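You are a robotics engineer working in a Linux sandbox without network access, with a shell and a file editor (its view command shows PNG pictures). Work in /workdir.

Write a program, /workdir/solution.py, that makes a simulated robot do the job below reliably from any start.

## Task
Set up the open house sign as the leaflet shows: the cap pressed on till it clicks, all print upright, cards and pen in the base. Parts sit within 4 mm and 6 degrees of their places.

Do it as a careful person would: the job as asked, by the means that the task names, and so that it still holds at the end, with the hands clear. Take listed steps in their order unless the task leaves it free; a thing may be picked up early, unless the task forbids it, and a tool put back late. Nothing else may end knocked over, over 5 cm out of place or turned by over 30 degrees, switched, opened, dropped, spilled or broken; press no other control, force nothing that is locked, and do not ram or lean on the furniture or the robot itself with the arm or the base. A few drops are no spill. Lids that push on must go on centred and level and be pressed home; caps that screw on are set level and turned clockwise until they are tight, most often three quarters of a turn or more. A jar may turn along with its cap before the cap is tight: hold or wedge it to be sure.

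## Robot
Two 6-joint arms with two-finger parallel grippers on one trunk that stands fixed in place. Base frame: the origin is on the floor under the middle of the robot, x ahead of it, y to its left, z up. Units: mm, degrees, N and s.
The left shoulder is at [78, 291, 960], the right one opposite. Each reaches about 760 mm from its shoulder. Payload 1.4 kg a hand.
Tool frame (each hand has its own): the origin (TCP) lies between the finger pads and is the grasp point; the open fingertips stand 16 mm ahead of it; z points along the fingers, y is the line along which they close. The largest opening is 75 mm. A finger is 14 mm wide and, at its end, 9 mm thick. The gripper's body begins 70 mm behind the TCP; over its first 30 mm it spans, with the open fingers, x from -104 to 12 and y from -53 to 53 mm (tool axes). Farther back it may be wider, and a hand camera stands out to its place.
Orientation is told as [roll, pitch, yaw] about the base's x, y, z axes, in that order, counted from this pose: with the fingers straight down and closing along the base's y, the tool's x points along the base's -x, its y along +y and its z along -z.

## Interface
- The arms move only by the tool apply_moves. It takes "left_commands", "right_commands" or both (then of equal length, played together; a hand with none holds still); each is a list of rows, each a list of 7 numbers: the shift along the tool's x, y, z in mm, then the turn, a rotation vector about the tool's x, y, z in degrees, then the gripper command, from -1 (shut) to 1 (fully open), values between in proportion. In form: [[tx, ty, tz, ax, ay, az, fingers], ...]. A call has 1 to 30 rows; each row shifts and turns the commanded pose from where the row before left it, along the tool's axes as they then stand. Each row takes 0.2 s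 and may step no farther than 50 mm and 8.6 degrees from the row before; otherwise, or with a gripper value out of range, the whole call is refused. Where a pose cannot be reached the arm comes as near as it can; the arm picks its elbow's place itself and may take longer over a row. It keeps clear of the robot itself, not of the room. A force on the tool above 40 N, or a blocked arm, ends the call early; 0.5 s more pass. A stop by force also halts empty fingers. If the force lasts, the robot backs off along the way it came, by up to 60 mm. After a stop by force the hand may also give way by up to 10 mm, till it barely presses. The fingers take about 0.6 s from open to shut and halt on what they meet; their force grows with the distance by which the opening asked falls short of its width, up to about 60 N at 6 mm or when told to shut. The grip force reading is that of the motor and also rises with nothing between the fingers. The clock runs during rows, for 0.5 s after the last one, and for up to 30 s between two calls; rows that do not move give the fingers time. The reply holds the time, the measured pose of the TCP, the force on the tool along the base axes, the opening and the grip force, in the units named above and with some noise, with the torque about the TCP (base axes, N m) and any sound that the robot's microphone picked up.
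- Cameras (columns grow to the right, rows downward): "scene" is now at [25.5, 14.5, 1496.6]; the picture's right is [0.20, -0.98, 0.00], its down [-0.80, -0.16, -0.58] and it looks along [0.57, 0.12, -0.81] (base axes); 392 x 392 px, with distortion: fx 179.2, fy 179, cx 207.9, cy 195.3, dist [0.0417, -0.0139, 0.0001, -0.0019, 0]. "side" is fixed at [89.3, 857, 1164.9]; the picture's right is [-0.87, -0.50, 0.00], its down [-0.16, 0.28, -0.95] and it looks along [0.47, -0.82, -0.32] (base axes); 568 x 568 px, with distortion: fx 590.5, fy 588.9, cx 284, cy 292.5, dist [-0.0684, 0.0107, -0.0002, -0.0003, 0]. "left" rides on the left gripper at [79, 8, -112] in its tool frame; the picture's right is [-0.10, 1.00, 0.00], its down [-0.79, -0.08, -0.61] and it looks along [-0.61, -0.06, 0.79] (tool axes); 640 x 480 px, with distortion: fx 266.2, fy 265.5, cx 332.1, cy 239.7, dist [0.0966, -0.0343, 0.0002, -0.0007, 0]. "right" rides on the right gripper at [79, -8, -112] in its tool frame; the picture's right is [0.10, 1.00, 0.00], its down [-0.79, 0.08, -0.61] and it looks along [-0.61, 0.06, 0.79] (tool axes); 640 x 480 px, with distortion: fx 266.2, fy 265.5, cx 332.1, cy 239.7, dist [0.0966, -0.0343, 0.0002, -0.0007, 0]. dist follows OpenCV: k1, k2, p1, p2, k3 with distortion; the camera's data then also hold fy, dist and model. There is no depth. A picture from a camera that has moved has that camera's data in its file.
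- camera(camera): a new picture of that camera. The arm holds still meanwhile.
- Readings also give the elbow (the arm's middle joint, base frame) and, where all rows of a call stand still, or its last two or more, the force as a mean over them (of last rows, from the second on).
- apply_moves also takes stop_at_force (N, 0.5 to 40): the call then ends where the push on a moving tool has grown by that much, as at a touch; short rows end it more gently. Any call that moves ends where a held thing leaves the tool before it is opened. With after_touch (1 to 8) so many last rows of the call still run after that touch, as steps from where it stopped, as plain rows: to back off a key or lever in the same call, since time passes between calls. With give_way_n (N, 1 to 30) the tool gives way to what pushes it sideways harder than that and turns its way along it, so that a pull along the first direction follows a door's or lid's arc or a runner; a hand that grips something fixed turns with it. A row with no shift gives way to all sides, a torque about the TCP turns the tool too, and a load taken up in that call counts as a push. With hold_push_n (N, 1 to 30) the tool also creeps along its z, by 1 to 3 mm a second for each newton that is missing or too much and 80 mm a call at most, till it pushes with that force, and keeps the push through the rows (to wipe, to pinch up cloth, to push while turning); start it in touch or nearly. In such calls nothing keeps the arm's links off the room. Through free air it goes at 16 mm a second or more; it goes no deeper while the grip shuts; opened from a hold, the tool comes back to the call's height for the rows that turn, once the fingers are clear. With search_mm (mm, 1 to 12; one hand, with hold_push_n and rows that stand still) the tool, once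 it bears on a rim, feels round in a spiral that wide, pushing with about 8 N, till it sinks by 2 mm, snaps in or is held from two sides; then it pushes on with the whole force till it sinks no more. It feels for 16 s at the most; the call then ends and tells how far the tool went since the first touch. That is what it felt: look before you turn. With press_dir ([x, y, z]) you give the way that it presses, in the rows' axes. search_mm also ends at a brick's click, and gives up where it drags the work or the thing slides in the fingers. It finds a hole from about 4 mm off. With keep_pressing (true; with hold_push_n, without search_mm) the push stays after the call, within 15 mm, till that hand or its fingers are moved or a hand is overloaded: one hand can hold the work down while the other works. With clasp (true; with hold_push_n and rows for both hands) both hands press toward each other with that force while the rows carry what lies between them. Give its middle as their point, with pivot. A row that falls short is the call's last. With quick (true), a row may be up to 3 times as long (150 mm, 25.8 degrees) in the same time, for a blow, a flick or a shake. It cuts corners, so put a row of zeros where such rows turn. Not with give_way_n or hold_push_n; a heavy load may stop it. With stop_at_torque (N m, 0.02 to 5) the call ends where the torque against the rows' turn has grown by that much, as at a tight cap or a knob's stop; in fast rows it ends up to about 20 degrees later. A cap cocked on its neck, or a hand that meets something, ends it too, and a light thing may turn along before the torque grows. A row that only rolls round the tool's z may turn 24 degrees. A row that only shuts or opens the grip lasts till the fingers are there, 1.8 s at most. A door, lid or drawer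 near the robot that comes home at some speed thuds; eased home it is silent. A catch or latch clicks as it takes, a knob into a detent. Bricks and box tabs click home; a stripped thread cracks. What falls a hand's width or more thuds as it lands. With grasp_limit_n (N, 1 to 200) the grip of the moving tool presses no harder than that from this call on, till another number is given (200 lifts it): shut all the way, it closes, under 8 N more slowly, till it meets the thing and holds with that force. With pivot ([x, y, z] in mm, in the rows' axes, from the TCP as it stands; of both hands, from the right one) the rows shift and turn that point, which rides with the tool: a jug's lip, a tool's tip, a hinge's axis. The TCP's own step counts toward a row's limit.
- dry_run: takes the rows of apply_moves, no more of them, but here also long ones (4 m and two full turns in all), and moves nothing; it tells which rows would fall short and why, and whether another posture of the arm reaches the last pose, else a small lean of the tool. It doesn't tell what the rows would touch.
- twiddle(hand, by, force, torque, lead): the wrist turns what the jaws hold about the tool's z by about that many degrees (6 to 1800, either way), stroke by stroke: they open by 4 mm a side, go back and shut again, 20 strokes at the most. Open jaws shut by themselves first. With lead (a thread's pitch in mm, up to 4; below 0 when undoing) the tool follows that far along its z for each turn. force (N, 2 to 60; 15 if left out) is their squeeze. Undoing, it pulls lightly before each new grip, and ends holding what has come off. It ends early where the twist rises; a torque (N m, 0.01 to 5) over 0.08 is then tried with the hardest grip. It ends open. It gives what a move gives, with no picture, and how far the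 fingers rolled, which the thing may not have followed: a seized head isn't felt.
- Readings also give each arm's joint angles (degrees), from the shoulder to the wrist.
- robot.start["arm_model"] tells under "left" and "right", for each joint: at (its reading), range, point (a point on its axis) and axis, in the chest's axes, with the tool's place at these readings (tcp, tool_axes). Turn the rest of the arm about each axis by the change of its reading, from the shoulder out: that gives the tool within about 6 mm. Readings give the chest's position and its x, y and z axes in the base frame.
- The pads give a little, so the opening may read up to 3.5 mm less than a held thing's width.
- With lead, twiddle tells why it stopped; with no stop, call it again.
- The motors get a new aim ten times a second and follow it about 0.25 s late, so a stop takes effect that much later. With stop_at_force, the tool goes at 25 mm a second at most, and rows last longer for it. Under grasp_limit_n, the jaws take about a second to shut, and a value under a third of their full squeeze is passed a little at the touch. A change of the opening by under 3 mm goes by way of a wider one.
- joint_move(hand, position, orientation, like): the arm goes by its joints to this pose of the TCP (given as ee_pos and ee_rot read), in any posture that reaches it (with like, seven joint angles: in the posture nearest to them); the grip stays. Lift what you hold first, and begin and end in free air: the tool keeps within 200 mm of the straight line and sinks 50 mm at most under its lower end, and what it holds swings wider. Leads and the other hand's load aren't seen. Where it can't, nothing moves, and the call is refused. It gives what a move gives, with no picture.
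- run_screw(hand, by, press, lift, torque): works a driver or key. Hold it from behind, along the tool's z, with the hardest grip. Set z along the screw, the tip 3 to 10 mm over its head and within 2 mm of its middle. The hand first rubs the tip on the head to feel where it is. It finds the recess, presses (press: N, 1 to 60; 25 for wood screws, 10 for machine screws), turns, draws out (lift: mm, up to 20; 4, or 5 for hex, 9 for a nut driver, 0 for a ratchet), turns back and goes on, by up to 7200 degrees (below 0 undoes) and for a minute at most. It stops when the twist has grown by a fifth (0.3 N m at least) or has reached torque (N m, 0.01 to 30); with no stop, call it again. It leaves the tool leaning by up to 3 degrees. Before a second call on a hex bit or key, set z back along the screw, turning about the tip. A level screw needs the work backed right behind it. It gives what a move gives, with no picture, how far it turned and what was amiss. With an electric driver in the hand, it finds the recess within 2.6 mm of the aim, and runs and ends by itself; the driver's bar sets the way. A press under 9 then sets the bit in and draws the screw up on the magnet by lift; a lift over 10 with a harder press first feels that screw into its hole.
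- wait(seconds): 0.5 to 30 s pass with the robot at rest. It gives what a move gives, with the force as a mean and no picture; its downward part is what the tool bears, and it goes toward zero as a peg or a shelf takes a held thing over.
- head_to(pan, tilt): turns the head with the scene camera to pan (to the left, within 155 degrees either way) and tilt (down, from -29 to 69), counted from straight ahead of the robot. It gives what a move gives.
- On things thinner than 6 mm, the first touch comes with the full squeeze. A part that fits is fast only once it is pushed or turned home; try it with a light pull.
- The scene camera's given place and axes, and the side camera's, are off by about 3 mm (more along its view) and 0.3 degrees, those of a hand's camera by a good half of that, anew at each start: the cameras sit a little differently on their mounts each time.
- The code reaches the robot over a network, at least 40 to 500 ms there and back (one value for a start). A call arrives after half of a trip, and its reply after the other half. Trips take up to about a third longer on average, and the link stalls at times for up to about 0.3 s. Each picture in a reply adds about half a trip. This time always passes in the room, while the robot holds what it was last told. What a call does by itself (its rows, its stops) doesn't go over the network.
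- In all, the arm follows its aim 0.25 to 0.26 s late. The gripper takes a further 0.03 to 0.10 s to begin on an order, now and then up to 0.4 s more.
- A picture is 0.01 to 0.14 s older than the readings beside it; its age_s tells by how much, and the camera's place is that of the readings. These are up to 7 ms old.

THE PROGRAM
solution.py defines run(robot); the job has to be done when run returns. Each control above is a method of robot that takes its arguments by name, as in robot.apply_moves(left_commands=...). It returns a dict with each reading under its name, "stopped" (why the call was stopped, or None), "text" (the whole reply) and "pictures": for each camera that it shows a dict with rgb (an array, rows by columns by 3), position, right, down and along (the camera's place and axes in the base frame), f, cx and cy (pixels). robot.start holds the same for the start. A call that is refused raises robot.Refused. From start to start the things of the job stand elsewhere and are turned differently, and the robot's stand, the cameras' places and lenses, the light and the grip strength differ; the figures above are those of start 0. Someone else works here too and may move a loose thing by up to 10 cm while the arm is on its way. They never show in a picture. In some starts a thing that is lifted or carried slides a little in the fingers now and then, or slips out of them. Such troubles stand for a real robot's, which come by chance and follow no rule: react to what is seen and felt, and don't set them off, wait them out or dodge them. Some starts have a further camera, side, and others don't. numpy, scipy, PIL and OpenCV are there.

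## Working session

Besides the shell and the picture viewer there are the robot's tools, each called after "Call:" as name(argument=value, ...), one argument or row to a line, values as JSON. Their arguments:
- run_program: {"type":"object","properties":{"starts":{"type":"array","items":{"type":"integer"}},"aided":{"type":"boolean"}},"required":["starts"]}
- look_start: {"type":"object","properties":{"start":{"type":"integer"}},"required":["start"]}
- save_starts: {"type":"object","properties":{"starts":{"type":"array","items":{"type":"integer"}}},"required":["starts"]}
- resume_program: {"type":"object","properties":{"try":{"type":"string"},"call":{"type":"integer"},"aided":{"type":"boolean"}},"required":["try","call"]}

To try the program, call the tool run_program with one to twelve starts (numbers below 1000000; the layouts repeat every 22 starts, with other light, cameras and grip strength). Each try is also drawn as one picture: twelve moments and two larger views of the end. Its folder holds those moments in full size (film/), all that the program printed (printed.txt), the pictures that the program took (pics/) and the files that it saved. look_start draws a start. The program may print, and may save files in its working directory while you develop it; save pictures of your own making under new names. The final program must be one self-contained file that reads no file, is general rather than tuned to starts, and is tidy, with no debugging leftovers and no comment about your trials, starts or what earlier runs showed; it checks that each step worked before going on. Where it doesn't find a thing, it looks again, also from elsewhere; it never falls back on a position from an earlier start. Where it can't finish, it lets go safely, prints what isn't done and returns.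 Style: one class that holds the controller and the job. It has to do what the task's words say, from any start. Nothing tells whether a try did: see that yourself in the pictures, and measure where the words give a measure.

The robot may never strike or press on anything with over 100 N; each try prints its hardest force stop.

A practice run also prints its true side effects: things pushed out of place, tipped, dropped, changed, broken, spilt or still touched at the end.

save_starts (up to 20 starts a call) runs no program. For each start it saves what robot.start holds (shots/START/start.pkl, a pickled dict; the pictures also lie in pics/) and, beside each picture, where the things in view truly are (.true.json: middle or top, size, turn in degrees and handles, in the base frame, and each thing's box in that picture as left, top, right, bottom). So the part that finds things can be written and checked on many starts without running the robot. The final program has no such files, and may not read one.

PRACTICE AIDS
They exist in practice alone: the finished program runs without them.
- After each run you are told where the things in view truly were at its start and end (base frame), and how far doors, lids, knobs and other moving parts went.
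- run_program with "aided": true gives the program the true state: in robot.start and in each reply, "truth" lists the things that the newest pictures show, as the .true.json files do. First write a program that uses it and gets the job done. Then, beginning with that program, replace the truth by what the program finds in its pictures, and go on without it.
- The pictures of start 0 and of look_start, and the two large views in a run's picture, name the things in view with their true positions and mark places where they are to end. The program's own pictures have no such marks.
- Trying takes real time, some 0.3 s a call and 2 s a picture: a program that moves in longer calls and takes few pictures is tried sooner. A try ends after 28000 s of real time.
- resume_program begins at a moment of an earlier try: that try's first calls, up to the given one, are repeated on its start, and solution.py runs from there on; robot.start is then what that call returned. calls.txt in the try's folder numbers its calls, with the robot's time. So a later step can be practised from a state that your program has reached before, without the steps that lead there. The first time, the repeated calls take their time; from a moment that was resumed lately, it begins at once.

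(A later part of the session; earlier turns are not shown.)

```bash
cd /workdir; sed -n 1,330p src/e_class.py
```

```text
class Setback(Exception):
    """A step did not work out."""


class SignSetter:
    def __init__(self, robot):
        self.robot = robot
        self.rng = np.random.default_rng(1)
        self.q, self.aim, self.width = {}, {}, {}
        self.opening = dict.fromkeys(HANDS, OPEN)
        self.trail = {hand: np.array([[0, -.2, -.2, 0, 0, 0]] * 2) for hand in HANDS}
        self.pose, self.held_by, self.just_seen = {}, {}, set()
        self.table_colours, self.cameras = {}, {}
        self.sign, self.clicked = ['base'], False
        self.area = self.at_hand = self.grasp = None
        self.blame = {(name, hand): 0 * grasps.cost for name, grasps in GRASPS.items() for hand in HANDS}
        self.mishaps = collections.Counter()
        self.keep_out, self.clutter = np.vstack([SURROUNDINGS, UNSEEN]), []
        self.start_filter()
        self.read(robot.start)
        for hand in HANDS:
            self.register(hand, robot.start['pictures'][hand])

    # ------------------------------------------------------------ the estimate

    def start_filter(self):
        """The state holds the errors of each arm and camera, and a small twist for each thing."""
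        bend = np.radians([[0] * 6, [.03, .05, .05, .3, .15, .15], [.12, 0, 0, .03, .17, .12]])
        bend_spread = np.radians([[2] * 6, [.02, .03, .03, .15, .12, .1], [.05] * 6])
        self.wobble = spread(.4, .1)
        priors = {('scene', 'lens'): (0, spread((3, 3, 5), .35))}
        for hand in HANDS:
            priors.update({(hand, 'joints'): (bend.ravel(), bend_spread.ravel()), (hand, 'stand'): (0, spread(9, .8)),
                           (hand, 'tool'): (0, spread(1, .4)), (hand, 'wobble'): (0, self.wobble),
                           (hand, 'lens'): (0, spread((1.2, 1.2, 2), .2))})
        priors.update({name: (0, np.zeros(6)) for name in SHAPES})
        ends = np.cumsum([len(sigma) for _, sigma in priors.values()])
        self.slot = {key: slice(end - len(priors[key][1]), end) for key, end in zip(priors, ends)}
        self.state = np.concatenate([mean + 0 * sigma for mean, sigma in priors.values()])
        self.covariance = np.diag(np.concatenate([sigma ** 2 for _, sigma in priors.values()]))

    def error(self, *key):
        return self.state[self.slot[key]]

    def mounts(self, hand):
        """The errors before and after the arm's joints, as poses."""
        return (shift(SHOULDER[hand]) @ motion(self.error(hand, 'stand')) @ shift(-SHOULDER[hand]),
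                motion(self.error(hand, 'tool') + self.error(hand, 'wobble')))

    def loads(self, hand, q, lag):
        """What bends the joints beyond their readings: a constant, the torque and the play."""
        tool, points, axes = chain(hand, q)
        weight = gravity_torque(points, axes, tool)
        play = -np.clip(lag / (FRICTION[0] + FRICTION[1] * abs(weight)), -1, 1)
        return np.stack(np.broadcast_arrays(1, weight - STIFFNESS * np.radians(lag), play), -2)

    def bend(self, hand, q, lag):
        return np.degrees((self.loads(hand, q, lag) * self.error(hand, 'joints').reshape(3, 6)).sum(-2))

    def lag(self, hand):
        return self.aim[hand] - self.q[hand]

    def true_chain(self, hand, q=None):
        """Like chain, for where the arm truly is at these readings or at the present ones."""
        q = self.q[hand] if q is None else q
        stand, mount = self.mounts(hand)
        tool, points, axes = chain(hand, q + self.bend(hand, self.q[hand], self.lag(hand)))
        return stand @ tool @ mount, carry(stand, points), axes @ stand[:3, :3].T

    def tool(self, hand):
        return self.true_chain(hand)[0]

    def joints_for(self, hand, tools, exact=False):
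        """Readings that put the tool truly at these poses, and the room left to the joints' limits."""
        stand, mount = self.mounts(hand)
        bent, stretch = solve_joints(hand, inverse(stand) @ tools @ inverse(mount))
        q = bent - self.bend(hand, self.q[hand], self.lag(hand))
        if exact:
            q = bent - self.bend(hand, q, self.lag(hand))
        return q, np.minimum(np.minimum(q - LIMITS[:, 0], LIMITS[:, 1] - q).min(-1), stretch / 2)

    def where(self, name):
        return self.tool(self.held_by[name]) @ self.pose[name] if name in self.held_by else self.pose[name]

    def things(self, *but):
        return {name: self.where(name) for name in self.pose if name not in but}

    def with_borne(self, name):
        """The thing and the parts of the sign that it bears."""
        return [name] + [each for each in self.sign if name in lineage(each)[1:]]

    def load_of(self, hand):
        return next((name for name, holder in self.held_by.items() if holder == hand), None)

    def sensitivity(self, hand, key, pose):
        """The twist, in the base frame, per state of the thing at pose that rides on this hand, if any."""
        rates = np.zeros((6, len(self.state)))
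        rates[:, self.slot[key]] = adjoint(pose)
        if hand in HANDS:
            tool, points, axes = self.true_chain(hand)
            screws = np.vstack([np.cross(points, axes).T, axes.T])
            rates[:, self.slot[hand, 'joints']] = np.hstack([screws * load for load in
                                                             self.loads(hand, self.q[hand], self.lag(hand))])
            rates[:, self.slot[hand, 'stand']] = adjoint(shift(SHOULDER[hand]))
            rates[:, self.slot[hand, 'tool']] = rates[:, self.slot[hand, 'wobble']] = adjoint(tool)
        return rates

    def loosen(self, names, about, sigma):
        """These things may have moved as one, by so much in the axes of the pose about."""
        root = np.zeros((len(self.state), 6))
        for name in names:
            root[self.slot[name]] = adjoint(inverse(self.where(name)) @ about) * sigma
        self.covariance += root @ root.T

    def middle(self, name):
        return shift(carry(self.where(name), SHAPES[name].centre))

    def put(self, name, pose, sigma, hand=None):
        """Starts afresh on a thing: on the table, or at this pose in a hand."""
        self.pose[name] = pose
        self.held_by.pop(name, None)
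        if hand:
            self.held_by[name] = hand
        self.covariance[self.slot[name]] = self.covariance[:, self.slot[name]] = 0
        self.loosen([name], self.tool(hand) @ shift(8 * Z) if hand else self.middle(name), sigma)

    def relabel(self, name, symmetry):
        """Takes another of a symmetric part's frames for its own."""
        slot, change = self.slot[name], adjoint(inverse(symmetry))
        self.pose[name] = self.pose[name] @ symmetry
        self.covariance[slot] = change @ self.covariance[slot]
        self.covariance[:, slot] = self.covariance[:, slot] @ change.T

    def doubt(self, name, other, point):
        """The covariance of the twist, about the point, between two things."""
        own, theirs = [self.sensitivity(self.held_by.get(each), each, self.where(each)) for each in (name, other)]
        rates = adjoint(shift(-point)) @ (own - theirs)
        return rates @ self.covariance @ rates.T

    def vagueness(self, name, covariance):
        """How great this doubt of a part is, beside what its join tolerates."""
        weights = np.kron(np.eye(2), self.where('base')[:3, :3].T) / JOINS.get(name, JOINS['post']).tolerance[:, None]
        return np.sqrt(np.trace(weights @ covariance @ weights.T))

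    def read(self, reply):
        """Takes in the readings; the tool's pose refines the rounded joint angles."""
        self.reply, self.just_seen = reply, set()
        self.clicked |= any(sound in str(reply.get('heard')) for sound in ('snap', 'click'))
        for hand in HANDS:
            q = np.delete(reply[hand + '_joint angles'], 2)
            tool = chain(hand, q)[0]
            told = Rotation.from_euler('xyz', reply[hand + '_ee_rot'], degrees=True).as_matrix() @ FINGERS_DOWN
            miss = np.r_[reply[hand + '_ee_pos'] - tool[:3, 3], Rotation.from_matrix(told @ tool[:3, :3].T).as_rotvec()]
            noise = spread(.06, .03)
            rates = np.radians(jacobian(hand, q, tool[:3, 3])) / noise[:, None]
            q = q + np.linalg.solve(rates.T @ rates + np.eye(6) / .03 ** 2, rates.T @ (miss / noise))
            self.adopt(hand, q, self.aim.get(hand, q), reply[hand + '_gripper_width'])

    def adopt(self, hand, q, aim, width):
        """Takes these for the arm's readings; the farther it has moved, the less is known of its wobble."""
        kept, slot = np.exp(-np.linalg.norm(q - self.q.get(hand, q)) / 30), self.slot[hand, 'wobble']
        self.state[slot] *= kept
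        self.covariance[slot] *= kept
        self.covariance[:, slot] *= kept
        self.covariance[slot, slot] += np.diag(self.wobble ** 2) * (1 - kept ** 2)
        self.q[hand], self.aim[hand], self.width[hand] = q, aim, width

    def readings(self):
        return [(hand, self.q[hand], self.aim[hand], self.width[hand]) for hand in HANDS]

    def replay(self, pictures):
        """Goes through the pictures with the readings as they were for each."""
        now = self.readings()
        for picture in pictures + [None]:
            for reading in picture['readings'] if picture else now:
                self.adopt(*reading)
            if picture:
                yield picture

    # ------------------------------------------------------------ seeing

    def register(self, camera, picture):
        """Notes where the picture's camera sits, and the arms' readings."""
        told = frame(np.array(picture['position']), picture['along'], picture['right'])
        mount = inverse(chain(camera, self.q[camera])[0]) @ told if camera in HANDS else told
        self.cameras[camera] = dict(picture, camera=camera, mount=mount, readings=self.readings())
        return self.cameras[camera]

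    def snap(self, camera):
        return develop(self.register(camera, self.robot.camera(camera=camera)['pictures'][camera]))

    def lens(self, picture):
        camera = picture['camera']
        mount = picture['mount'] @ motion(self.error(camera, 'lens'))
        return self.tool(camera) @ mount if camera in HANDS else mount

    def blinds(self, *but, **tools):
        """All the solids that can hide something, with the tools where they are or are said to be."""
        hands = [placed(hand_solids(self.width[hand]), tools.get(hand, self.tool(hand))) for hand in HANDS]
        return np.vstack(hands + [placed(SHAPES[name].solids, pose) for name, pose in self.things(*but).items()])

    def seen_rates(self, picture, name):
        """The twist of a thing, in its own frame and as the picture's camera sees it, per state."""
        camera, pose = picture['camera'], self.where(name)
        return adjoint(inverse(pose)) @ (self.sensitivity(self.held_by.get(name), name, pose)
                                         - self.sensitivity(camera, (camera, 'lens'), self.lens(picture)))

    def correct(self, rates, information, evidence):
        cross = self.covariance @ rates.T
        gain = cross @ np.linalg.inv(np.eye(6) + information @ rates @ cross)
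        self.state += gain @ evidence
        self.covariance -= gain @ information @ cross.T
        self.covariance = (self.covariance + self.covariance.T) / 2
        for each in self.pose:
            self.pose[each] = self.pose[each] @ motion(self.state[self.slot[each]])
            self.state[self.slot[each]] = 0

    def track(self, picture, name, closely=False):
        """Fits one thing and corrects the estimate by it. Returns the fit's quality, 0 if it is out of view.

        It is sought within the estimate's doubt, then a little beyond and, if closely, as if it had slid or been pushed.
        """
        lens, pose, rates = self.lens(picture), self.where(name), self.seen_rates(picture, name)
        blinds, before, trials = self.blinds(name), self.covariance.copy(), []
        for level, slack in enumerate((spread(.01, .01), spread(2, 1.2), spread(0, 0))[:2 + closely]):
            self.loosen([name], self.middle(name), slack)
            if level == 2:
                self.may_have_moved(name, 2.5)
            fit = align(picture, lens, SHAPES[name], pose, rates @ self.covariance @ rates.T, blinds, self.rng)
            if fit is None:
                break
            trials.append((fit.quality - .07 * level, fit, self.covariance.copy()))
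            if trials[-1][0] > (CLEAR_FIT if closely else GOOD_FIT):
                break
        merit, fit, covariance = max(trials, key=lambda trial: trial[0], default=(0, None, None))
        self.covariance = covariance if merit > GOOD_FIT else before
        if merit > GOOD_FIT:
            self.correct(rates, fit.information, fit.evidence)
        return merit

    def look(self, camera, *last):
        """Takes a picture and tracks the parts in it, those named last and closely. Returns it, with each fit's quality."""
        picture = self.snap(camera)
        names = [name for name in GRASPS if name in self.pose and name not in last] + list(last)
        picture['quality'] = {name: self.track(picture, name, name in set(last) - self.just_seen) for name in names}
        self.just_seen |= {name for name in last if picture['quality'][name] > CLEAR_FIT}
        if 0 < picture['quality'].get('base', 0) < GOOD_FIT and self.area is not None and 'base' not in self.held_by:
            self.follow_base([picture, self.snap('scene')])
        return picture

    def follow_base(self, pictures):
        """Seeks the base in these pictures; if it has been moved, the step under way is given up."""
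        self.prepare(pictures, *self.sign)
        match = self.search('base', pictures, [UPRIGHT])[0]
        mm, degrees = apart(match.pose, self.pose['base'])
        if match.score > FOUND / 2 and match.quality > GOOD_FIT + .08 and 12 < mm < 150 and abs(degrees - 90) > 70:
            self.accept('base', match, pictures)
            raise Setback('the base has been moved')

    def sees(self, camera, *names):
        """Looks, and tells whether the last thing named is where it is thought to be."""
        return self.look(camera, *names)['quality'][names[-1]] > GOOD_FIT

    def prepare(self, pictures, *but):
        """Notes for each picture its camera's pose, its colours and what the known things hide in it."""
        for picture in self.replay(pictures):
            lens = picture['lens'] = self.lens(picture)
            rows, columns = picture['rgb'].shape[:2]
            grid = np.stack(np.meshgrid(np.arange(2, columns, 4), np.arange(2, rows, 4)), -1)
            lines = sight_lines(picture, lens, grid)
            floor = lens[:3, 3] + lines * ((TABLE - 8 - lens[2, 3]) / np.minimum(lines[:, 2:], -.05))
            picture['solids'] = self.blinds(*but)
            for key, solids in (('hands', self.blinds(*self.pose)), ('known', picture['solids'])):
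                known = hidden(lens[:3, 3], floor, solids)
                picture[key] = cv2.resize(np.uint8(known).reshape(grid.shape[:2]), (columns, rows)) > 0
            if 'maps' not in picture:
                bare = (abs(floor[:, 0] - 440) < 150) & (abs(floor[:, 1] - 130) < 330) & ~known
                bare &= picture['rgb'][2::4, 2::4].max(2).ravel() < 250
                colours = self.table_colours.setdefault(picture['camera'], [])
                colours += list(picture['colour'][2::4, 2::4].reshape(-1, 3)[bare][::5])
                picture['maps'] = colour_maps(picture, np.median(colours or picture['colour'].reshape(-1, 3), 0))

    @staticmethod
    def stand_under(name, pose, rest):
        """The stand that a part in this rest sits in, if any, with its pose."""
        return {STANDS[name][0]: pose @ STANDS[name][1]} if name in STANDS and rest is AS_LAID_OUT[name] else {}

    def search(self, name, pictures, rests):
        """The best match in the prepared pictures for a thing that lies in one of the rests, and its best rival."""
        model = SHAPES[name]
        candidates = [c for rest in rests for c in likely_poses(
            pictures, model, rest, FACING.get(name, 180) if rest is AS_LAID_OUT[name] else 180, self.rng)]
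        candidates = sorted(candidates, key=lambda c: -c.score)[:6]
        for c in candidates:
            fits, stand = [], self.stand_under(name, c.pose, c.rest)
            for picture in sorted(pictures, key=lambda p: -colour_score([p], model, c.pose[None])[0])[:4]:
                root = adjoint(inverse(c.pose) @ shift(carry(c.pose, model.centre))) * spread((4, 4, 2), (1, 1, 3))
                solids = np.vstack([picture['solids']] + [placed(SHAPES[key].solids, at) for key, at in stand.items()])
                fit = align(picture, picture['lens'], model, c.pose, root @ root.T, solids, self.rng)
                fits += [fit] if fit else []
            counts = np.array([min(fit.count, 80) for fit in fits])
            merits = counts * np.array([fit.quality for fit in fits]) ** 2
            c.quality = max([fit.quality for fit in fits if fit.count > 40], default=0)
            if fits:
                c.pose = fits[merits.argmax()].pose
                c.score = max(c.score, colour_score(pictures, model, c.pose[None])[0])
            c.score *= merits.sum() / (counts.sum() + 12)
        self.note_find(name, candidates)
        candidates.sort(key=lambda c: -c.score)
        limits = np.linalg.norm(np.ptp(model.corners, axis=0)) / 2, 90 if name in ('post', 'pen') else 180
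        elsewhere = [c for c in candidates if np.greater(apart(c.pose, candidates[0].pose, model.centre), limits).any()]
        return candidates[0], (elsewhere + [Record(score=0, pose=candidates[0].pose)])[0]

    def calibrate(self, camera, pictures):
        """Finds the base in this camera's pictures alone and ties the camera to it. Returns whether it did."""
        self.prepare(pictures, 'base')
        matches = sorted(((self.search('base', [picture], [UPRIGHT])[0], picture) for picture in pictures),
                         key=lambda match: -match[0].score)
        self.note_track(camera, [m[0].score for m in matches])
        if not matches or matches[0][0].score < FOUND / 2:
            return False
        match, picture = matches[0]
        if 'base' not in self.pose:
            self.put('base', level('base', match.pose, shift(TABLE * Z)), spread((40, 40, .2), (.05, .05, 5)))
        for picture in self.replay([picture]):
            seen = inverse(self.pose['base']) @ self.lens(picture) @ inverse(picture['lens']) @ match.pose
            if seen[0, 0] < .95 or np.linalg.norm(seen[:3, 3]) > 90:
                return False
            information = np.diag(spread(4, 2) ** -2)
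            self.correct(self.seen_rates(picture, 'base'), information, information @ twist_of(seen))
```

```bash
cd /workdir; sed -n 330,583p src/e_class.py
```

```text
            self.correct(self.seen_rates(picture, 'base'), information, information @ twist_of(seen))
        self.note_track('b', [self.track(picture, 'base') for picture in self.replay([picture for _, picture in matches])])
        return True

    def accept(self, name, match, pictures):
        """Starts to track a thing that was found, with its stand and with what it bears."""
        pose = level(name, match.pose, shift(TABLE * Z) @ match.rest)
        if name == 'base' and pose[:3, 0] @ self.pose.get(name, pose)[:3, 0] < 0:
            pose = pose @ turn(Z, 180)
        stand = self.stand_under(name, pose, match.rest)
        borne = {each: pose @ inverse(self.pose[name]) @ self.pose[each] for each in self.with_borne(name)[1:]}
        steady = match.rest is AS_LAID_OUT[name] and not stand and name != 'leaflet'
        self.put(name, pose, spread(.3, .2) if steady else spread((1, 1, .8), (1.5, 1.5, 1)))
        for each, at in (stand | borne).items():
            self.put(each, at, spread(1, .5))
        self.loosen([name, *stand, *borne], self.middle(name), spread((4, 4, 0), (0, 0, 2)))
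        self.note_track(name, [self.track(picture, name) for picture in self.replay(pictures)])
        if name in DARK_MARKS and not stand:
            self.prepare(pictures, name)
            if not print_upright(pictures, SHAPES[name], self.pose[name], DARK_MARKS[name]):
                self.relabel(name, shift(2 * SHAPES[name].centre) @ turn(Y, 180))

    def note_track(self, name, qualities):
        pass

    def note_find(self, name, candidates):
        pass

    # ------------------------------------------------------------ moving

    def take_over(self):
        """Makes the commanded poses known by commanding the present ones."""
        for hand in HANDS:
            q = self.aim[hand] = self.q[hand] + self.weight_aim(hand, self.q[hand])
            tool = chain(hand, q)[0]
            rot = Rotation.from_matrix(tool[:3, :3] @ FINGERS_DOWN).as_euler('xyz', degrees=True)
            with contextlib.suppress(self.robot.Refused):
                self.read(self.robot.joint_move(hand=hand, position=tool[:3, 3].tolist(), orientation=rot.tolist(),
                                                like=np.insert(q, 2, 0).tolist()))

    def send(self, hand, aims):
        """Commands these joint angles, one row each or more where a step is too long."""
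        steps = [self.aim[hand]]
        for aim in np.clip(aims, LIMITS[:, 0] + .3, LIMITS[:, 1] - .3):
            mm, degrees = apart(chain(hand, steps[-1])[0], chain(hand, aim)[0])
            steps += list(np.linspace(steps[-1], aim, int(max(mm / 42, degrees / 7.2)) + 2)[1:])
        tools = chain(hand, np.array(steps))[0]
        rows = [(twist_of(step) / spread(1, 1)).tolist() + [2 * self.opening[hand] / OPEN - 1]
                for step in inverse(tools[:-1]) @ tools[1:]]
        for first in range(0, len(rows), 30):
            self.aim[hand] = steps[min(first + 30, len(rows))]
            self.read(self.robot.apply_moves(**{hand + '_commands': rows[first:first + 30]}))
            if self.reply['stopped'] or 'short' in self.reply['text']:
                reason = self.reply['stopped'] or 'the arm fell short'
                self.take_over()
                raise Setback(reason)

    def weight_aim(self, hand, q):
        """The degrees of aim that bear the weight of what the hand holds."""
        name = self.load_of(hand)
        if name is None:
            return 0 * q
        tool, points, axes = chain(hand, q)
        lever = carry(tool @ self.pose[name], SHAPES[name].centre)[..., None, :] - points
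        return np.degrees((np.cross(lever, Z) * axes).sum(-1) * WEIGHT[name] / 1000 / STIFFNESS)

    def band(self, hand, q):
        """How far the joints lag behind their aim as they slide backwards, and forwards."""
        tool, points, axes = chain(hand, q)
        width = FRICTION[0] + FRICTION[1] * abs(gravity_torque(points, axes, tool))
        return self.trail[hand] + self.weight_aim(hand, q) + (-width, width)

    def drive(self, hand, path, learn=True, extra=0):
        """Leads the joints along the path, aiming ahead by their friction."""
        start = anchor = self.q[hand]
        low, high = self.band(hand, start)
        side, aims = np.clip((self.lag(hand) - low) / (high - low), 0, 1), []
        for q in path:
            moving = abs(q - anchor) > .1
            side, anchor = np.where(moving, q > anchor, side), np.where(moving, q, anchor)
            low, high = self.band(hand, q)
            aims.append(q + low + side * (high - low) + extra)
        self.send(hand, aims + aims[-1:] * 2)
        if learn:
            surprise = np.clip(path[-1] - self.q[hand], -.8, .8) * (np.ptp(np.vstack([start, path]), axis=0) > 1)
            self.trail[hand] += surprise * (.04 + .08 * np.array([1 - side, side]))

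    def glide(self, hand, goal):
        """Goes straight in joint space, starting and ending gently."""
        start = self.q[hand]
        mm, degrees = apart(chain(hand, start)[0], chain(hand, goal)[0])
        pace = {None: 1., 'base': .45}.get(self.load_of(hand), .7)
        rows = int(max(mm / 28, degrees / 5, abs(goal - start).max() / 5) / pace) + 2
        share = np.interp(np.arange(1, rows + 1) / rows, (0, .2, .8, 1), (0, .12, .88, 1))
        self.drive(hand, start + (goal - start) * share[:, None])

    def line(self, hand, goal, step=8.):
        """Joint angles along the straight way of the tool to the goal."""
        start = self.tool(hand)
        way = twist_of(inverse(start) @ goal)
        rows = int(max(np.linalg.norm(way[:3]) / step, np.degrees(np.linalg.norm(way[3:])) / 2.5)) + 1
        path, room = self.joints_for(hand, np.array([start @ motion(way * (i + 1) / rows) for i in range(rows)]), True)
        if room.min() < -.5:
            raise Setback('the way is out of reach')
        return path

    def slide(self, hand, goal, step=8., **options):
        self.drive(hand, self.line(hand, goal, step), **options)

    def miss(self, hand, goal, point, tolerance):
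        """The twist about a point of the tool's frame that leads to the goal, and the weights to judge it by.

        The tolerance is a pose for its axes and the twist that counts as one along each of them.
        """
        tool, (about, sigma) = self.tool(hand), tolerance
        weights = np.kron(np.eye(2), about[:3, :3].T) / sigma[:, None]
        return weights @ np.r_[carry(goal, point) - carry(tool, point), twist_of(goal @ inverse(tool))[3:]], weights

    def nudge(self, hand, goal, point, tolerance, away):
        """One stroke towards the goal, by only those joints that promise the least error in spite of their jerks.

        A joint whose step is too short to free it first draws back, in the direction away.
        """
        q, (miss, weights) = self.q[hand], self.miss(hand, goal, point, tolerance)
        rates = np.radians(jacobian(hand, q + self.bend(hand, q, self.lag(hand)), carry(self.tool(hand), point)))
        subsets = np.array(list(itertools.product((0, 1), repeat=6)))[1:]
        partial = weights @ rates * subsets[:, None, :]
        steps = np.linalg.solve(np.swapaxes(partial, 1, 2) @ partial + .01 * np.eye(6), (miss @ partial)[..., None])[..., 0]
        best = (((miss - np.einsum('sij,sj->si', partial, steps)) ** 2).sum(1) + ((partial * JERK) ** 2).sum((1, 2))).argmin()
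        step, band = steps[best], self.band(hand, q)
        stuck = np.maximum(np.where(step > 0, self.lag(hand) - band[1], band[0] - self.lag(hand)), 0)
        short = (subsets[best] > 0) & (abs(step) < .4 + stuck)
        back = q + short * (step + .8 * np.where(away @ rates[:3] < 0, -1, 1))
        self.drive(hand, [back] * 2 * int(short.any()) + list(np.linspace(back, q + step, 4)[1:]), learn=False)

    def settle(self, hand, goal, point, tolerance, away):
        """Nudges the tool till it is within the tolerance, which widens as the strokes go by."""
        for leeway in np.linspace(.9, 1.9, 12):
            if np.linalg.norm(self.miss(hand, goal, point, tolerance)[0]) < leeway:
                return
            self.nudge(hand, goal, point, tolerance, away)
        if np.linalg.norm(self.miss(hand, goal, point, tolerance)[0]) > 4.5:
            self.take_over()
            raise Setback('the hand does not get there')

    def grip(self, hand, opening):
        self.opening[hand] = opening
        with contextlib.suppress(Setback):
            self.send(hand, [self.aim[hand]] * 3)

    # ------------------------------------------------------------ keeping clear

    def gap(self, centres, radii, things):
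        """The least distance of each set of balls from the table, the room and these things; clutter may be brushed."""
        nearest = np.minimum(centres[..., 2] - TABLE, box_distance(centres, self.keep_out))
        for name, pose in things.items():
            nearest = np.minimum(nearest, box_distance(carry(inverse(pose), centres), SHAPES[name].boxes))
        return np.minimum(nearest - radii, np.maximum(box_distance(centres, self.clutter) - radii, 3)).min(-1)

    def body(self, hand, q):
        """Centres and radii of the balls of hand, arm and load, and the wider radii that the other arm keeps clear of."""
        tool, points, axes = self.true_chain(hand, q)
        load = self.load_of(hand)
        groups = [placed_balls(tool, max(self.opening[hand], self.width[hand])), arm_balls(hand, points, axes)]
        if load:
            groups.append((carry(tool @ self.pose[load], SHAPES[load].points), np.zeros(len(SHAPES[load].points))))
        centres, radii = zip(*groups)
        return np.concatenate(centres, -2), np.concatenate(radii), np.concatenate(radii) * 1.55

    def between_arms(self, hand, q, others=None):
        """The least distance of this arm, at joint angles q, from the other, where it is or at each of others."""
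        (own, _, own_radii), nearest = self.body(hand, q), np.inf
        for other_q in [self.q[OTHER[hand]]] if others is None else others:
            theirs, _, their_radii = self.body(OTHER[hand], other_q)
            squares = (own ** 2).sum(-1)[..., None] + (theirs ** 2).sum(-1) - 2 * own @ theirs.T
            nearest = np.minimum(nearest, (np.sqrt(squares.clip(0)) - own_radii[:, None] - their_radii).min((-1, -2)))
        return nearest

    def clearance(self, hand, q, others=None):
        """The least distance of the arm and its load, at joint angles q, from everything else."""
        centres, radii, _ = self.body(hand, q)
        return np.minimum(self.gap(centres, radii, self.things(self.load_of(hand))), self.between_arms(hand, q, others))

    def inland(self, hand, q):
        """How far the hand's load, at joint angles q, is from the border of the usable table."""
        load = self.load_of(hand)
        centre = carry(self.true_chain(hand, q)[0] @ self.pose[load], SHAPES[load].centre)[..., :2]
        return np.minimum(centre - self.area[0], self.area[1] - centre).min(-1)

    def route(self, hand, goal, over_table=False):
        """Joint angles to pass on a free way to the goal, or None. If asked, the load stays over the table."""
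        start = self.q[hand]
        ends = self.clearance(hand, np.array([start, goal]))
        if ends[1] < -3:
            return None

        def free(a, b):
            q = np.linspace(a, b, int(abs(b - a) @ SWEEP / 2) + 3)
            if over_table and self.inland(hand, q).min() < min(*self.inland(hand, np.array([start, goal])), 50) - 15:
                return False
            near = [min(end, 25) - 2 + (.5 + max(-end, 0) / 4) * abs(q - at) @ SWEEP
                    for end, at in zip(ends, (start, goal))]
            return (self.clearance(hand, q) > np.minimum(np.minimum(*near), 22)).all()

        if free(start, goal):
            return [goal]
        ways = [[start]], [[goal]]
        for side, scatter in zip(itertools.cycle((0, 1)), (18, 18, 8, 8, 35, 35) * 2):
            stems = self.rng.integers(0, len(ways[side]), 300)
            tips, far = np.array([way[-1] for way in ways[side]])[stems], ways[1 - side][0][0]
            vias = tips + (far - tips) * self.rng.uniform(-.2, 1, (300, 1)) ** 3
            vias += self.rng.normal(size=(300, 6)) * scatter * (.7, 1, 1, 1.5, 1, .5)
            vias = np.clip(vias, LIMITS[:, 0] + (4, 4, 30, 4, 4, 4), LIMITS[:, 1] - 4)
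            length = np.linalg.norm(vias - tips, axis=1) + np.linalg.norm(vias - far, axis=1)
            length += np.linalg.norm(tips - ways[side][0][0], axis=1) + 1000 * (self.clearance(hand, vias) < 25)
            if over_table:
                length += 1000 * (self.inland(hand, vias) < 35)
            for i in np.argsort(length)[:25]:
                if length[i] < 1000 and free(tips[i], vias[i]):
                    ways[side].append(ways[side][stems[i]] + [vias[i]])
                    for other in sorted(ways[1 - side], key=lambda way: len(way) + abs(way[-1] - vias[i]) @ SWEEP / 40)[:3]:
                        if free(vias[i], other[-1]):
                            return (ways[side][-1] + other[::-1])[::1 - 2 * side][1:]
        return None

    def travel(self, hand, goal):
        """Goes to these joint angles by a free way, with a look at the sign before it comes near.

        The other hand makes room if it has to.
        """
        loaded = hand in self.held_by.values()
        way = self.route(hand, goal, loaded)
        if (way is None or self.between_arms(hand, goal) < 70) and self.park(OTHER[hand]):
            way = self.route(hand, goal, loaded)
        way = way or self.route(hand, goal)
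        if way is None:
            raise Setback('no free way')
        for q in way[:-1]:
            self.glide(hand, q)
        if self.sign[1:] and np.linalg.norm((self.true_chain(hand, goal)[0] - self.pose['base'])[:2, 3]) < 250:
            rest = apart(chain(hand, self.q[hand])[0], chain(hand, goal)[0])[0]
            if rest > 150:
                self.glide(hand, goal + (self.q[hand] - goal) * 110 / rest)
            if not self.look(hand)['quality']['base']:
                self.look('scene')
        self.glide(hand, goal)

    def park(self, hand):
        """Takes the hand aside, if it is empty. Returns whether it moved."""
        way = None if self.load_of(hand) or abs(self.q[hand] - PARKED).max() < 5 else self.route(hand, PARKED)
        for q in way or []:
            self.glide(hand, q)
        return way is not None
```

```bash
cd /workdir; cat src/f_plan.py; tail -12 solution.py
```

```text
    # ------------------------------------------------------------ planning

    def effort(self, hand, tools, openings, things):
        """What each series of tool poses costs; infinitely much if one is out of reach or touches something."""
        q, room = self.joints_for(hand, tools)
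        room, cost = room.min(-1), np.full(tools.shape[:-3], np.inf)
        reached = np.flatnonzero(room > 3)
        for some in np.array_split(reached, len(reached) // 500 + 1) if len(reached) else []:
            some = np.unravel_index(some, cost.shape)
            centres, radii = placed_balls(tools[some], np.broadcast_to(openings, cost.shape)[some][:, None])
            fingers, body = [self.gap(centres[..., balls, :], radii[balls], things).min(-1)
                             for balls in (slice(-len(HAND_BALLS)), slice(-len(HAND_BALLS), None))]
            body = np.minimum(body, self.gap(*arm_balls(hand, *chain(hand, q[some])[1:]), things).min(-1) - 5).clip(1)
            swing = np.sin(np.radians(q[some][..., 4])).min(-1)
            cost[some] = np.where((fingers > 1) & (body > 2),
                                  10 / (room[some] - 2) + 4 / fingers.clip(1) + 25 / body + .5 / swing, np.inf)
        return cost

    def handling(self, name, hand, poses, grips, way_out, things, among=True):
        """The cost of each grasp for a part at each pose that leaves or arrives along way_out."""
        grasps = GRASPS[name]
        among = np.broadcast_to(among, len(grips))
        tools = poses[:, None] @ grips[among]
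        series = np.stack([tools, tools @ shift(-40 * Z), shift(way_out) @ tools], -3)
        cost = np.full((len(poses), len(grips)), np.inf)
        cost[:, among] = self.effort(hand, series, grasps.opening[among], things)
        return cost

    def grips(self, name):
        """The part's grasps as poses of the tool; the one in use is given as it truly is."""
        grips = GRASPS[name].grip.copy()
        if name in self.held_by:
            grips[self.grasp] = inverse(self.pose[name])
        return grips

    def picking(self, name, things):
        """For each hand, the cost of picking the part up with each grasp."""
        grasps, others = GRASPS[name], {key: pose for key, pose in things.items() if key != name}
        pose = shift(Z * max(TABLE - carry(things[name], SHAPES[name].corners)[:, 2].min(), 0)) @ things[name]
        return {hand: self.handling(name, hand, pose[None], grasps.reach, 45 * Z, others)[0] + grasps.cost + self.blame[name, hand]
                for hand in HANDS}

    def starting(self, name):
        """For each hand, the cost of beginning with each grasp; a held part allows only the one in use."""
        if name not in self.held_by:
            return self.picking(name, self.things())
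        in_use = np.arange(len(GRASPS[name].grip)) == self.grasp
        return {hand: np.where(in_use & (hand == self.held_by[name]), 0, np.inf) for hand in HANDS}

    def placing(self, name, places):
        """For each hand, the cost of setting the part down at each of the places with each grasp."""
        return {hand: self.handling(name, hand, places, self.grips(name), 45 * Z, self.things(name))
                + 40 / self.room_round(name, places)[:, None] for hand in HANDS}

    def joining(self, name, things):
        """For each hand, the cost of putting the part in its place, by symmetric turn and grasp."""
        join, others = JOINS[name], {key: pose for key, pose in things.items() if key != name}
        way_out = things[join.on][:3, :3] @ join.out * (join.depth + 20)
        poses = things[join.on] @ join.let_go @ join.turns
        return {hand: self.handling(name, hand, poses, self.grips(name), way_out, others) + self.blame[name, hand] for hand in HANDS}

    def mark_area(self):
        """The part of the table that is known to be usable: where the job's own things lie."""
        corners = np.vstack([carry(pose, SHAPES[name].corners) for name, pose in self.things('leaflet').items()])[:, :2]
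        self.area = corners.min(0), corners.max(0)

    def room_round(self, name, poses):
        """How far a part at each of these poses is from the other things; a wider berth is given to those that stand."""
        room = np.full(len(poses), np.inf)
        for other, pose in self.things(name).items():
            points = carry(inverse(pose) @ poses[room > 0], SHAPES[name].points)
            berth = 0 if other in ('post', 'arm', 'cap', 'cards') and other not in self.sign else 12
            room[room > 0] = np.minimum(room[room > 0], box_distance(points, SHAPES[other].boxes).min(1, initial=np.inf) - berth)
        return room

    def free_places(self, name, rests, count, room=20):
        """Random poses on the table, among the job's parts, with this much room round them."""
        spots = self.rng.uniform(*self.area, (50 * count, 2))
        poses = shift(np.c_[spots, np.full(len(spots), TABLE)]) @ turn(Z, self.rng.uniform(0, 360, len(spots)))
        poses = poses @ np.array(rests)[self.rng.integers(0, len(rests), len(spots))]
        corners = carry(poses, SHAPES[name].corners)[..., :2]
        poses = poses[((corners > self.area[0] - 20 + room) & (corners < self.area[1] + 20 - room)).all((1, 2))]
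        return poses[self.room_round(name, poses) > room][:count]

    def meeting_places(self, name):
        """Random poses in free air at which a part might change hands; the panel stays upright."""
        poses = shift(self.rng.uniform((330, -170, 890), (560, 170, 1080), (500, 3)))
        poses[:, :3, :3] = Rotation.random(len(poses), random_state=self.rng).as_matrix()
        if name == 'panel':
            poses[:, :3, :3] = turn(Z, self.rng.uniform(0, 360, len(poses)))[:, :3, :3]
        poses = poses @ shift(-SHAPES[name].centre)
        return poses[self.gap(carry(poses, SHAPES[name].points), 0, self.things(name)) > 40]

    def both_hold(self, name):
        """For each two grasps of a part, what it costs for both hands to hold it so at once."""
        grasps = GRASPS[name]
        centres, radii = placed_balls(self.grips(name), grasps.opening)
        gaps = np.array([(np.linalg.norm(own[:, None] - centres[:, None], axis=-1) - radii[:, None] - radii).min((1, 2))
                         for own in centres])
        return np.where(gaps > 5, 8 / gaps.clip(5), np.inf)

    def first_move(self, name, starts, ends):
        """The cheapest way from a start to an end, each a cost by hand and grasp.

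        Returns the hand and grasp to start with and how that hand passes the part on: None if it goes
        straight to the end, else the pose of the part and the other hand's grasp, or None for the table.
        """
        grasps, grips, things = GRASPS[name], self.grips(name), self.things(name)
        worth, moves = {hand: ends[hand].copy() for hand in HANDS}, {hand: [None] * len(grasps.grip) for hand in HANDS}
        for passes in range(8):     # first with one change of grasp, then with more
            hand = min(HANDS, key=lambda h: (starts[h] + worth[h]).min())
            grasp = (starts[hand] + worth[hand]).argmin()
            if starts[hand][grasp] + worth[hand][grasp] < (2 * BLAME if passes < 4 else np.inf):
                return hand, grasp, moves[hand][grasp]
            air, both = self.meeting_places(name), self.both_hold(name)
            table = self.free_places(name, RESTS[name][:1], 150 * (name in SET_DOWN))
            taking = {h: self.handling(name, h, air, grips, 0 * Z, things, np.isfinite(worth[h])) + worth[h] for h in HANDS}
            lifting = np.hstack([self.handling(name, h, table, grips, 45 * Z, things, np.isfinite(worth[h])) + worth[h]
                                 for h in HANDS]).min(1)
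            for h in HANDS:
                wanted = np.isfinite(starts[h]) | (passes >= 4) & np.isinf(worth[h])
                giving = self.handling(name, h, air, grips, 0 * Z, things, wanted)
                laying = self.handling(name, h, table, grips, 45 * Z, things, wanted) + lifting[:, None]
                for g in np.flatnonzero(wanted):
                    total = giving[:, g, None] + taking[OTHER[h]] + both[g] + grasps.cost
                    at, other = np.unravel_index(total.argmin(), total.shape)
                    if total[at, other] < worth[h][g]:
                        worth[h][g], moves[h][g] = total[at, other], (air[at], other)
                    if laying[:, g].min(initial=np.inf) < worth[h][g]:
                        worth[h][g], moves[h][g] = laying[:, g].min(), (table[laying[:, g].argmin()], None)
        raise Setback('no way to bring it to its place')

    def outlook(self, base, bound=np.inf):
        """What the whole job would cost with the base at this pose."""
        things, total = dict(self.things(), base=base), 0
        for name, join in JOINS.items():
            picks, joins = self.picking(name, things), self.joining(name, things)
            direct = min((picks[hand] + joins[hand].min(0)).min() for hand in HANDS)
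            passed_on = min(np.min(list(picks.values())), 20) + np.min(np.array(list(joins.values()))[..., GRASPS[name].cost < 3]) + 8
            self.note_outlook(name, direct, passed_on)
            total += min(direct, passed_on)
            if total > bound:
                return np.inf
            things[name] = things[join.on] @ join.seat
        return total

    def better_places(self):
        """The places by which to take the base, one grasp each, if the job gains more than that costs."""
        best, bound = [], np.inf if self.held_by else self.outlook(self.pose['base'])
        if bound < EASY_JOB:
            return best
        places = self.free_places('base', [UPRIGHT], 700, 6)
        cost = np.hstack(list(self.placing('base', places).values())) + 1
        price = (np.hstack(list(self.starting('base').values())) + cost).min(1) + 4
        ways = [[place] for place in places]
        for _ in range(2 * bool(ways)):
            taken_at = price[:, None] + cost
            offers, vias = taken_at.min(0) + cost, taken_at.argmin(0)
            ways = [ways[vias[offer.argmin()]] + way[-1:] if offer.min() < old else way
                    for offer, old, way in zip(offers, price, ways)]
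            price = np.minimum(price, offers.min(1))
        facing_first = sorted(np.flatnonzero(np.isfinite(price)), key=lambda i: places[i, 1, 0] > -.1)
        for i in facing_first[:150]:
            total = price[i] + self.outlook(places[i], bound - price[i])
            if total < bound:
                best, bound = ways[i], total
        return best

    def note_outlook(self, *a):
        pass

            done.append(name);r=np.random.default_rng(s.robot.n)
            super().glide(hand,s.q[hand]+(goal-s.q[hand])*r.uniform(.1,.7))
            s.log('DROP',name,carry(s.where(name),SHAPES[name].centre))
            s.grip(hand,min(s.width[hand]+25,OPEN));s.grip(hand,0);s.take_over()
            raise Setback('the held thing left the tool')
        super().glide(hand,goal)
def run(robot):
    import traceback
    s=Dropper(robot)
    try: s.run()
    except Exception: s.log(traceback.format_exc())
    finally: s.end()
```

Call:
run_program(
  starts=[225,229,223,234,240,237],
  aided=true,
)

```text
start 225: the program ran to its end; ended at 2258 s after 868 calls; force stops 0; side effects: none; picture: runs/029_start225/film.png
truly, at the start (base frame, mm): sign base middle [571.0, 182.0, 759.0], turned -149.0 degrees; sign post middle [546.0, 327.0, 753.0], turned -92.0 degrees; sign arm middle [373.0, 256.0, 763.0], turned -92.0 degrees; sign panel middle [638.0, -96.0, 815.0], turned -73.0 degrees; open house strip middle [585.0, -113.0, 767.0], turned -73.0 degrees; business card pack middle [481.0, -3.0, 748.0], turned -63.0 degrees; pen middle [389.0, -187.0, 756.0], turned -117.0 degrees; post cap middle [420.0, 458.0, 758.0], turned -74.0 degrees; pen rest middle [389.0, -187.0, 747.0], turned -117.0 degrees
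truly, at the end (base frame, mm): sign base middle [540.0, 170.0, 759.0], turned -14.0 degrees; sign post middle [460.0, 214.0, 873.0], turned -104.0 degrees; sign arm middle [540.0, 187.0, 966.0], turned -14.0 degrees; sign panel middle [568.0, 177.0, 893.0], turned -14.0 degrees; open house strip middle [574.0, 184.0, 987.0], turned -14.0 degrees; business card pack middle [527.0, 143.0, 789.0], turned -14.0 degrees; pen middle [629.0, 117.0, 812.0], turned -68.0 degrees; post cap middle [462.0, 213.0, 1002.0], turned -105.0 degrees; silk gladiolus middle [524.0, 625.0, 776.0], turned -90.0 degrees; silk gladiolus middle [524.0, 700.0, 776.0], turned -90.0 degrees; stem rest middle [516.0, 700.0, 759.0], turned -90.0 degrees
truly, parts that move: chandelier switch turns from -24 (shut) to 24 (open) degrees: 24 at the start, 24 to 24 on the way, 24 at the end
Setback with the cards: no way to bring it to its place.
Setback with the pen: the hand does not get there.
Setback with the pen: it does not go in.
Setback with the pen: the grip missed.
Setback with the pen: it is not where it was.
Setback with the pen: it is not where it was.
Setback with the pen: it is not where it was.
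Setback with the pen: it is not where it was.
The sign is set up.

start 229: the program ran to its end; ended at 1458 s after 480 calls; force stops 0; side effects: none; picture: runs/029_start229/film.png
truly, at the start (base frame, mm): sign base middle [506.0, 53.0, 759.0], turned 111.0 degrees; sign post middle [598.0, 226.0, 753.0], turned -91.0 degrees; sign arm middle [545.0, 308.0, 763.0], turned 11.0 degrees; sign panel middle [662.0, -213.0, 815.0], turned -90.0 degrees; open house strip middle [606.0, -212.0, 767.0], turned -90.0 degrees; business card pack middle [466.0, -186.0, 748.0], turned -108.0 degrees; pen middle [502.0, -300.0, 756.0], turned -77.0 degrees; post cap middle [444.0, 430.0, 758.0], turned 164.0 degrees; pen rest middle [502.0, -300.0, 747.0], turned -77.0 degrees
truly, at the end (base frame, mm): sign base middle [533.0, 50.0, 759.0], turned -38.0 degrees; sign post middle [476.0, 121.0, 873.0], turned -128.0 degrees; sign arm middle [539.0, 65.0, 966.0], turned -38.0 degrees; sign panel middle [562.0, 43.0, 893.0], turned -38.0 degrees; open house strip middle [570.0, 49.0, 987.0], turned -38.0 degrees; business card pack middle [511.0, 29.0, 789.0], turned -38.0 degrees; pen middle [594.0, -33.0, 812.0], turned 118.0 degrees; post cap middle [478.0, 120.0, 1002.0], turned 143.0 degrees; silk gladiolus middle [574.0, 525.0, 776.0], turned -90.0 degrees; stem rest middle [566.0, 600.0, 759.0], turned -90.0 degrees; silk gladiolus middle [574.0, 600.0, 776.0], turned -90.0 degrees; pen rest middle [502.0, -300.0, 747.0], turned -77.0 degrees; silk gladiolus middle [574.0, 675.0, 776.0], turned -90.0 degrees
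truly, parts that move: chandelier switch turns from -24 (shut) to 24 (open) degrees: 24 at the start, 24 to 24 on the way, 24 at the end
The sign is set up.

start 223: the program ran to its end; ended at 1433 s after 555 calls; force stops 0; side effects: none; picture: runs/029_start223/film.png
truly, at the start (base frame, mm): sign base middle [517.0, 172.0, 759.0], turned 175.0 degrees; sign post middle [424.0, 292.0, 753.0], turned -87.0 degrees; sign arm middle [474.0, 363.0, 763.0], turned 3.0 degrees; sign panel middle [569.0, -186.0, 815.0], turned -79.0 degrees; open house strip middle [514.0, -197.0, 767.0], turned -79.0 degrees; business card pack middle [315.0, -50.0, 748.0], turned -76.0 degrees; pen middle [394.0, -200.0, 756.0], turned -73.0 degrees; post cap middle [293.0, 454.0, 758.0], turned -123.0 degrees; pen rest middle [394.0, -200.0, 747.0], turned -73.0 degrees; slotted holder middle [542.0, -192.0, 749.0], turned -79.0 degrees
truly, at the end (base frame, mm): sign base middle [482.0, 104.0, 759.0], turned -44.0 degrees; sign post middle [434.0, 181.0, 873.0], turned -134.0 degrees; sign arm middle [490.0, 118.0, 966.0], turned -44.0 degrees; sign panel middle [510.0, 95.0, 893.0], turned -44.0 degrees; open house strip middle [518.0, 99.0, 987.0], turned -44.0 degrees; business card pack middle [457.0, 86.0, 789.0], turned -44.0 degrees; pen middle [533.0, 12.0, 812.0], turned -33.0 degrees; post cap middle [435.0, 179.0, 1002.0], turned -134.0 degrees; silk gladiolus middle [474.0, 575.0, 776.0], turned -90.0 degrees; silk gladiolus middle [474.0, 650.0, 776.0], turned -90.0 degrees; stem rest middle [466.0, 650.0, 759.0], turned -90.0 degrees; silk gladiolus middle [474.0, 725.0, 776.0], turned -90.0 degrees
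truly, parts that move: chandelier switch turns from -24 (shut) to 24 (open) degrees: 24 at the start, 24 to 24 on the way, 24 at the end
Setback with the base: stopped in row 12 (left hand): the held thing left the tool; the commanded pose is now the measured one.
The sign is set up.

start 234: the program ran to its end; ended at 773 s after 135 calls; force stops 0; side effects: none; picture: runs/029_start234/film.png
truly, at the start (base frame, mm): sign base middle [531.0, 176.0, 759.0], turned -23.0 degrees; sign post middle [541.0, 347.0, 753.0], turned -86.0 degrees; sign arm middle [319.0, 189.0, 763.0], turned 105.0 degrees; sign panel middle [580.0, -55.0, 815.0], turned -116.0 degrees; open house strip middle [530.0, -30.0, 767.0], turned -116.0 degrees; business card pack middle [307.0, -31.0, 748.0], turned -88.0 degrees; pen middle [385.0, -156.0, 756.0], turned -61.0 degrees; post cap middle [390.0, 473.0, 758.0], turned -105.0 degrees; pen rest middle [385.0, -156.0, 747.0], turned -61.0 degrees; slotted holder middle [555.0, -42.0, 749.0], turned -116.0 degrees
truly, at the end (base frame, mm): sign base middle [531.0, 176.0, 759.0], turned -23.0 degrees; sign post middle [541.0, 347.0, 753.0], turned -86.0 degrees; sign arm middle [319.0, 189.0, 763.0], turned 105.0 degrees; sign panel middle [580.0, -55.0, 815.0], turned -116.0 degrees; open house strip middle [530.0, -30.0, 767.0], turned -116.0 degrees; business card pack middle [307.0, -31.0, 748.0], turned -88.0 degrees; pen middle [385.0, -156.0, 756.0], turned -61.0 degrees; post cap middle [390.0, 473.0, 758.0], turned -105.0 degrees; silk gladiolus middle [474.0, 675.0, 776.0], turned -90.0 degrees; stem rest middle [466.0, 750.0, 759.0], turned -90.0 degrees; silk gladiolus middle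 [474.0, 750.0, 776.0], turned -90.0 degrees; silk gladiolus middle [474.0, 825.0, 776.0], turned -90.0 degrees
Setback with the None: the base is not to be found.
Setback with the None: row 1 steps farther than a row can; nothing moved.
Setback with the None: the arm fell short.
Setback with the None: the base is not to be found.
Setback with the None: the base is not to be found.
Setback with the None: the base is not to be found.
Setback with the None: the base is not to be found.
Setback with the None: the base is not to be found.
Setback with the None: the base is not to be found.
Setback with the None: the base is not to be found.
Setback with the None: the base is not to be found.
Setback with the None: the arm fell short.
Setback with the None: the base is not to be found.
Setback with the None: the base is not to be found.
Setback with the None: the base is not to be found.
Setback with the None: the base is not to be found.
Not in place: post, arm, cap, panel, strip, cards, pen.

start 240: the program ran to its end; ended at 2759 s after 941 calls; force stops 0; side effects: sign pen on the floor; picture: runs/029_start240/film.png
truly, at the start (base frame, mm): sign base middle [460.0, 196.0, 759.0], turned -174.0 degrees; sign post middle [379.0, 357.0, 753.0], turned -90.0 degrees; sign arm middle [505.0, 438.0, 763.0], turned -166.0 degrees; sign panel middle [570.0, -121.0, 815.0], turned -89.0 degrees; open house strip middle [514.0, -122.0, 767.0], turned -89.0 degrees; business card pack middle [394.0, -66.0, 748.0], turned -68.0 degrees; pen middle [302.0, -211.0, 756.0], turned -100.0 degrees; post cap middle [258.0, 150.0, 758.0], turned 124.0 degrees; pen rest middle [302.0, -211.0, 747.0], turned -100.0 degrees; silk gladiolus middle [424.0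, 625.0, 776.0], turned -90.0 degrees; slotted holder middle [542.0, -122.0, 749.0], turned -89.0 degrees
truly, at the end (base frame, mm): sign base middle [442.0, 187.0, 759.0], turned -146.0 degrees; sign post middle [528.0, 218.0, 873.0], turned -56.0 degrees; sign arm middle [455.0, 176.0, 966.0], turned -146.0 degrees; sign panel middle [427.0, 161.0, 893.0], turned -146.0 degrees; open house strip middle [431.0, 153.0, 987.0], turned -146.0 degrees; business card pack middle [430.0, 215.0, 789.0], turned -146.0 degrees; pen middle [103.0, 620.0, 6.0], turned 120.0 degrees; post cap middle [526.0, 217.0, 1002.0], turned -55.0 degrees; silk gladiolus middle [424.0, 625.0, 776.0], turned -90.0 degrees; silk gladiolus middle [424.0, 700.0, 776.0], turned -90.0 degrees; stem rest middle [416.0, 700.0, 759.0], turned -90.0 degrees; silk gladiolus middle [424.0, 775.0, 776.0], turned -90.0 degrees; pen rest middle [298.0, -209.0, 747.0], turned -101.0 degrees
truly, parts that move: chandelier switch turns from -24 (shut) to 24 (open) degrees: 24 at the start, 24 to 24 on the way, 24 at the end
Setback with the arm: stopped in row 12 (left hand): the held thing left the tool; the commanded pose is now the measured one.
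Setback with the arm: the way is out of reach.
Setback with the cap: the arm fell short.
Setback with the panel: it is not where it was.
Setback with the pen: stopped in row 5 (right hand): the held thing left the tool; the commanded pose is now the measured one.
Setback with the pen: no way to bring it to its place.
Setback with the pen: no way to bring it to its place.
Setback with the pen: no way to bring it to its place.
Setback with the pen: no way to bring it to its place.
Setback with the pen: no way to bring it to its place.
Setback with the pen: no way to bring it to its place.
Setback with the pen: no way to bring it to its place.
Setback with the pen: no way to bring it to its place.
Setback with the pen: no way to bring it to its place.
Setback with the pen: no way to bring it to its place.
Setback with the pen: no way to bring it to its place.
Not in place: pen.

start 237: the program ran to its end; ended at 1131 s after 456 calls; force stops 0; side effects: none; picture: runs/029_start237/film.png
truly, at the start (base frame, mm): sign base middle [568.0, 58.0, 759.0], turned -83.0 degrees; sign post middle [450.0, 234.0, 753.0], turned -86.0 degrees; sign arm middle [490.0, 307.0, 763.0], turned 0.0 degrees; sign panel middle [606.0, -204.0, 815.0], turned -89.0 degrees; open house strip middle [550.0, -205.0, 767.0], turned -89.0 degrees; business card pack middle [377.0, -176.0, 748.0], turned -78.0 degrees; pen middle [387.0, -312.0, 756.0], turned -80.0 degrees; post cap middle [432.0, 405.0, 758.0], turned -106.0 degrees; pen rest middle [387.0, -312.0, 747.0], turned -80.0 degrees; slotted holder middle [578.0, -205.0, 749.0], turned -89.0 degrees
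truly, at the end (base frame, mm): sign base middle [513.0, 61.0, 759.0], turned -36.0 degrees; sign post middle [454.0, 130.0, 873.0], turned -126.0 degrees; sign arm middle [518.0, 77.0, 966.0], turned -36.0 degrees; sign panel middle [542.0, 56.0, 893.0], turned -36.0 degrees; open house strip middle [549.0, 62.0, 987.0], turned -36.0 degrees; business card pack middle [492.0, 40.0, 789.0], turned -36.0 degrees; pen middle [578.0, -24.0, 812.0], turned -41.0 degrees; post cap middle [455.0, 129.0, 1002.0], turned -125.0 degrees; pen rest middle [386.0, -314.0, 747.0], turned -82.0 degrees; silk gladiolus middle [524.0, 525.0, 776.0], turned -90.0 degrees; stem rest middle [516.0, 600.0, 759.0], turned -90.0 degrees; silk gladiolus middle [524.0, 600.0, 776.0], turned -90.0 degrees; silk gladiolus middle [524.0, 675.0, 776.0], turned -90.0 degrees
The sign is set up.
```

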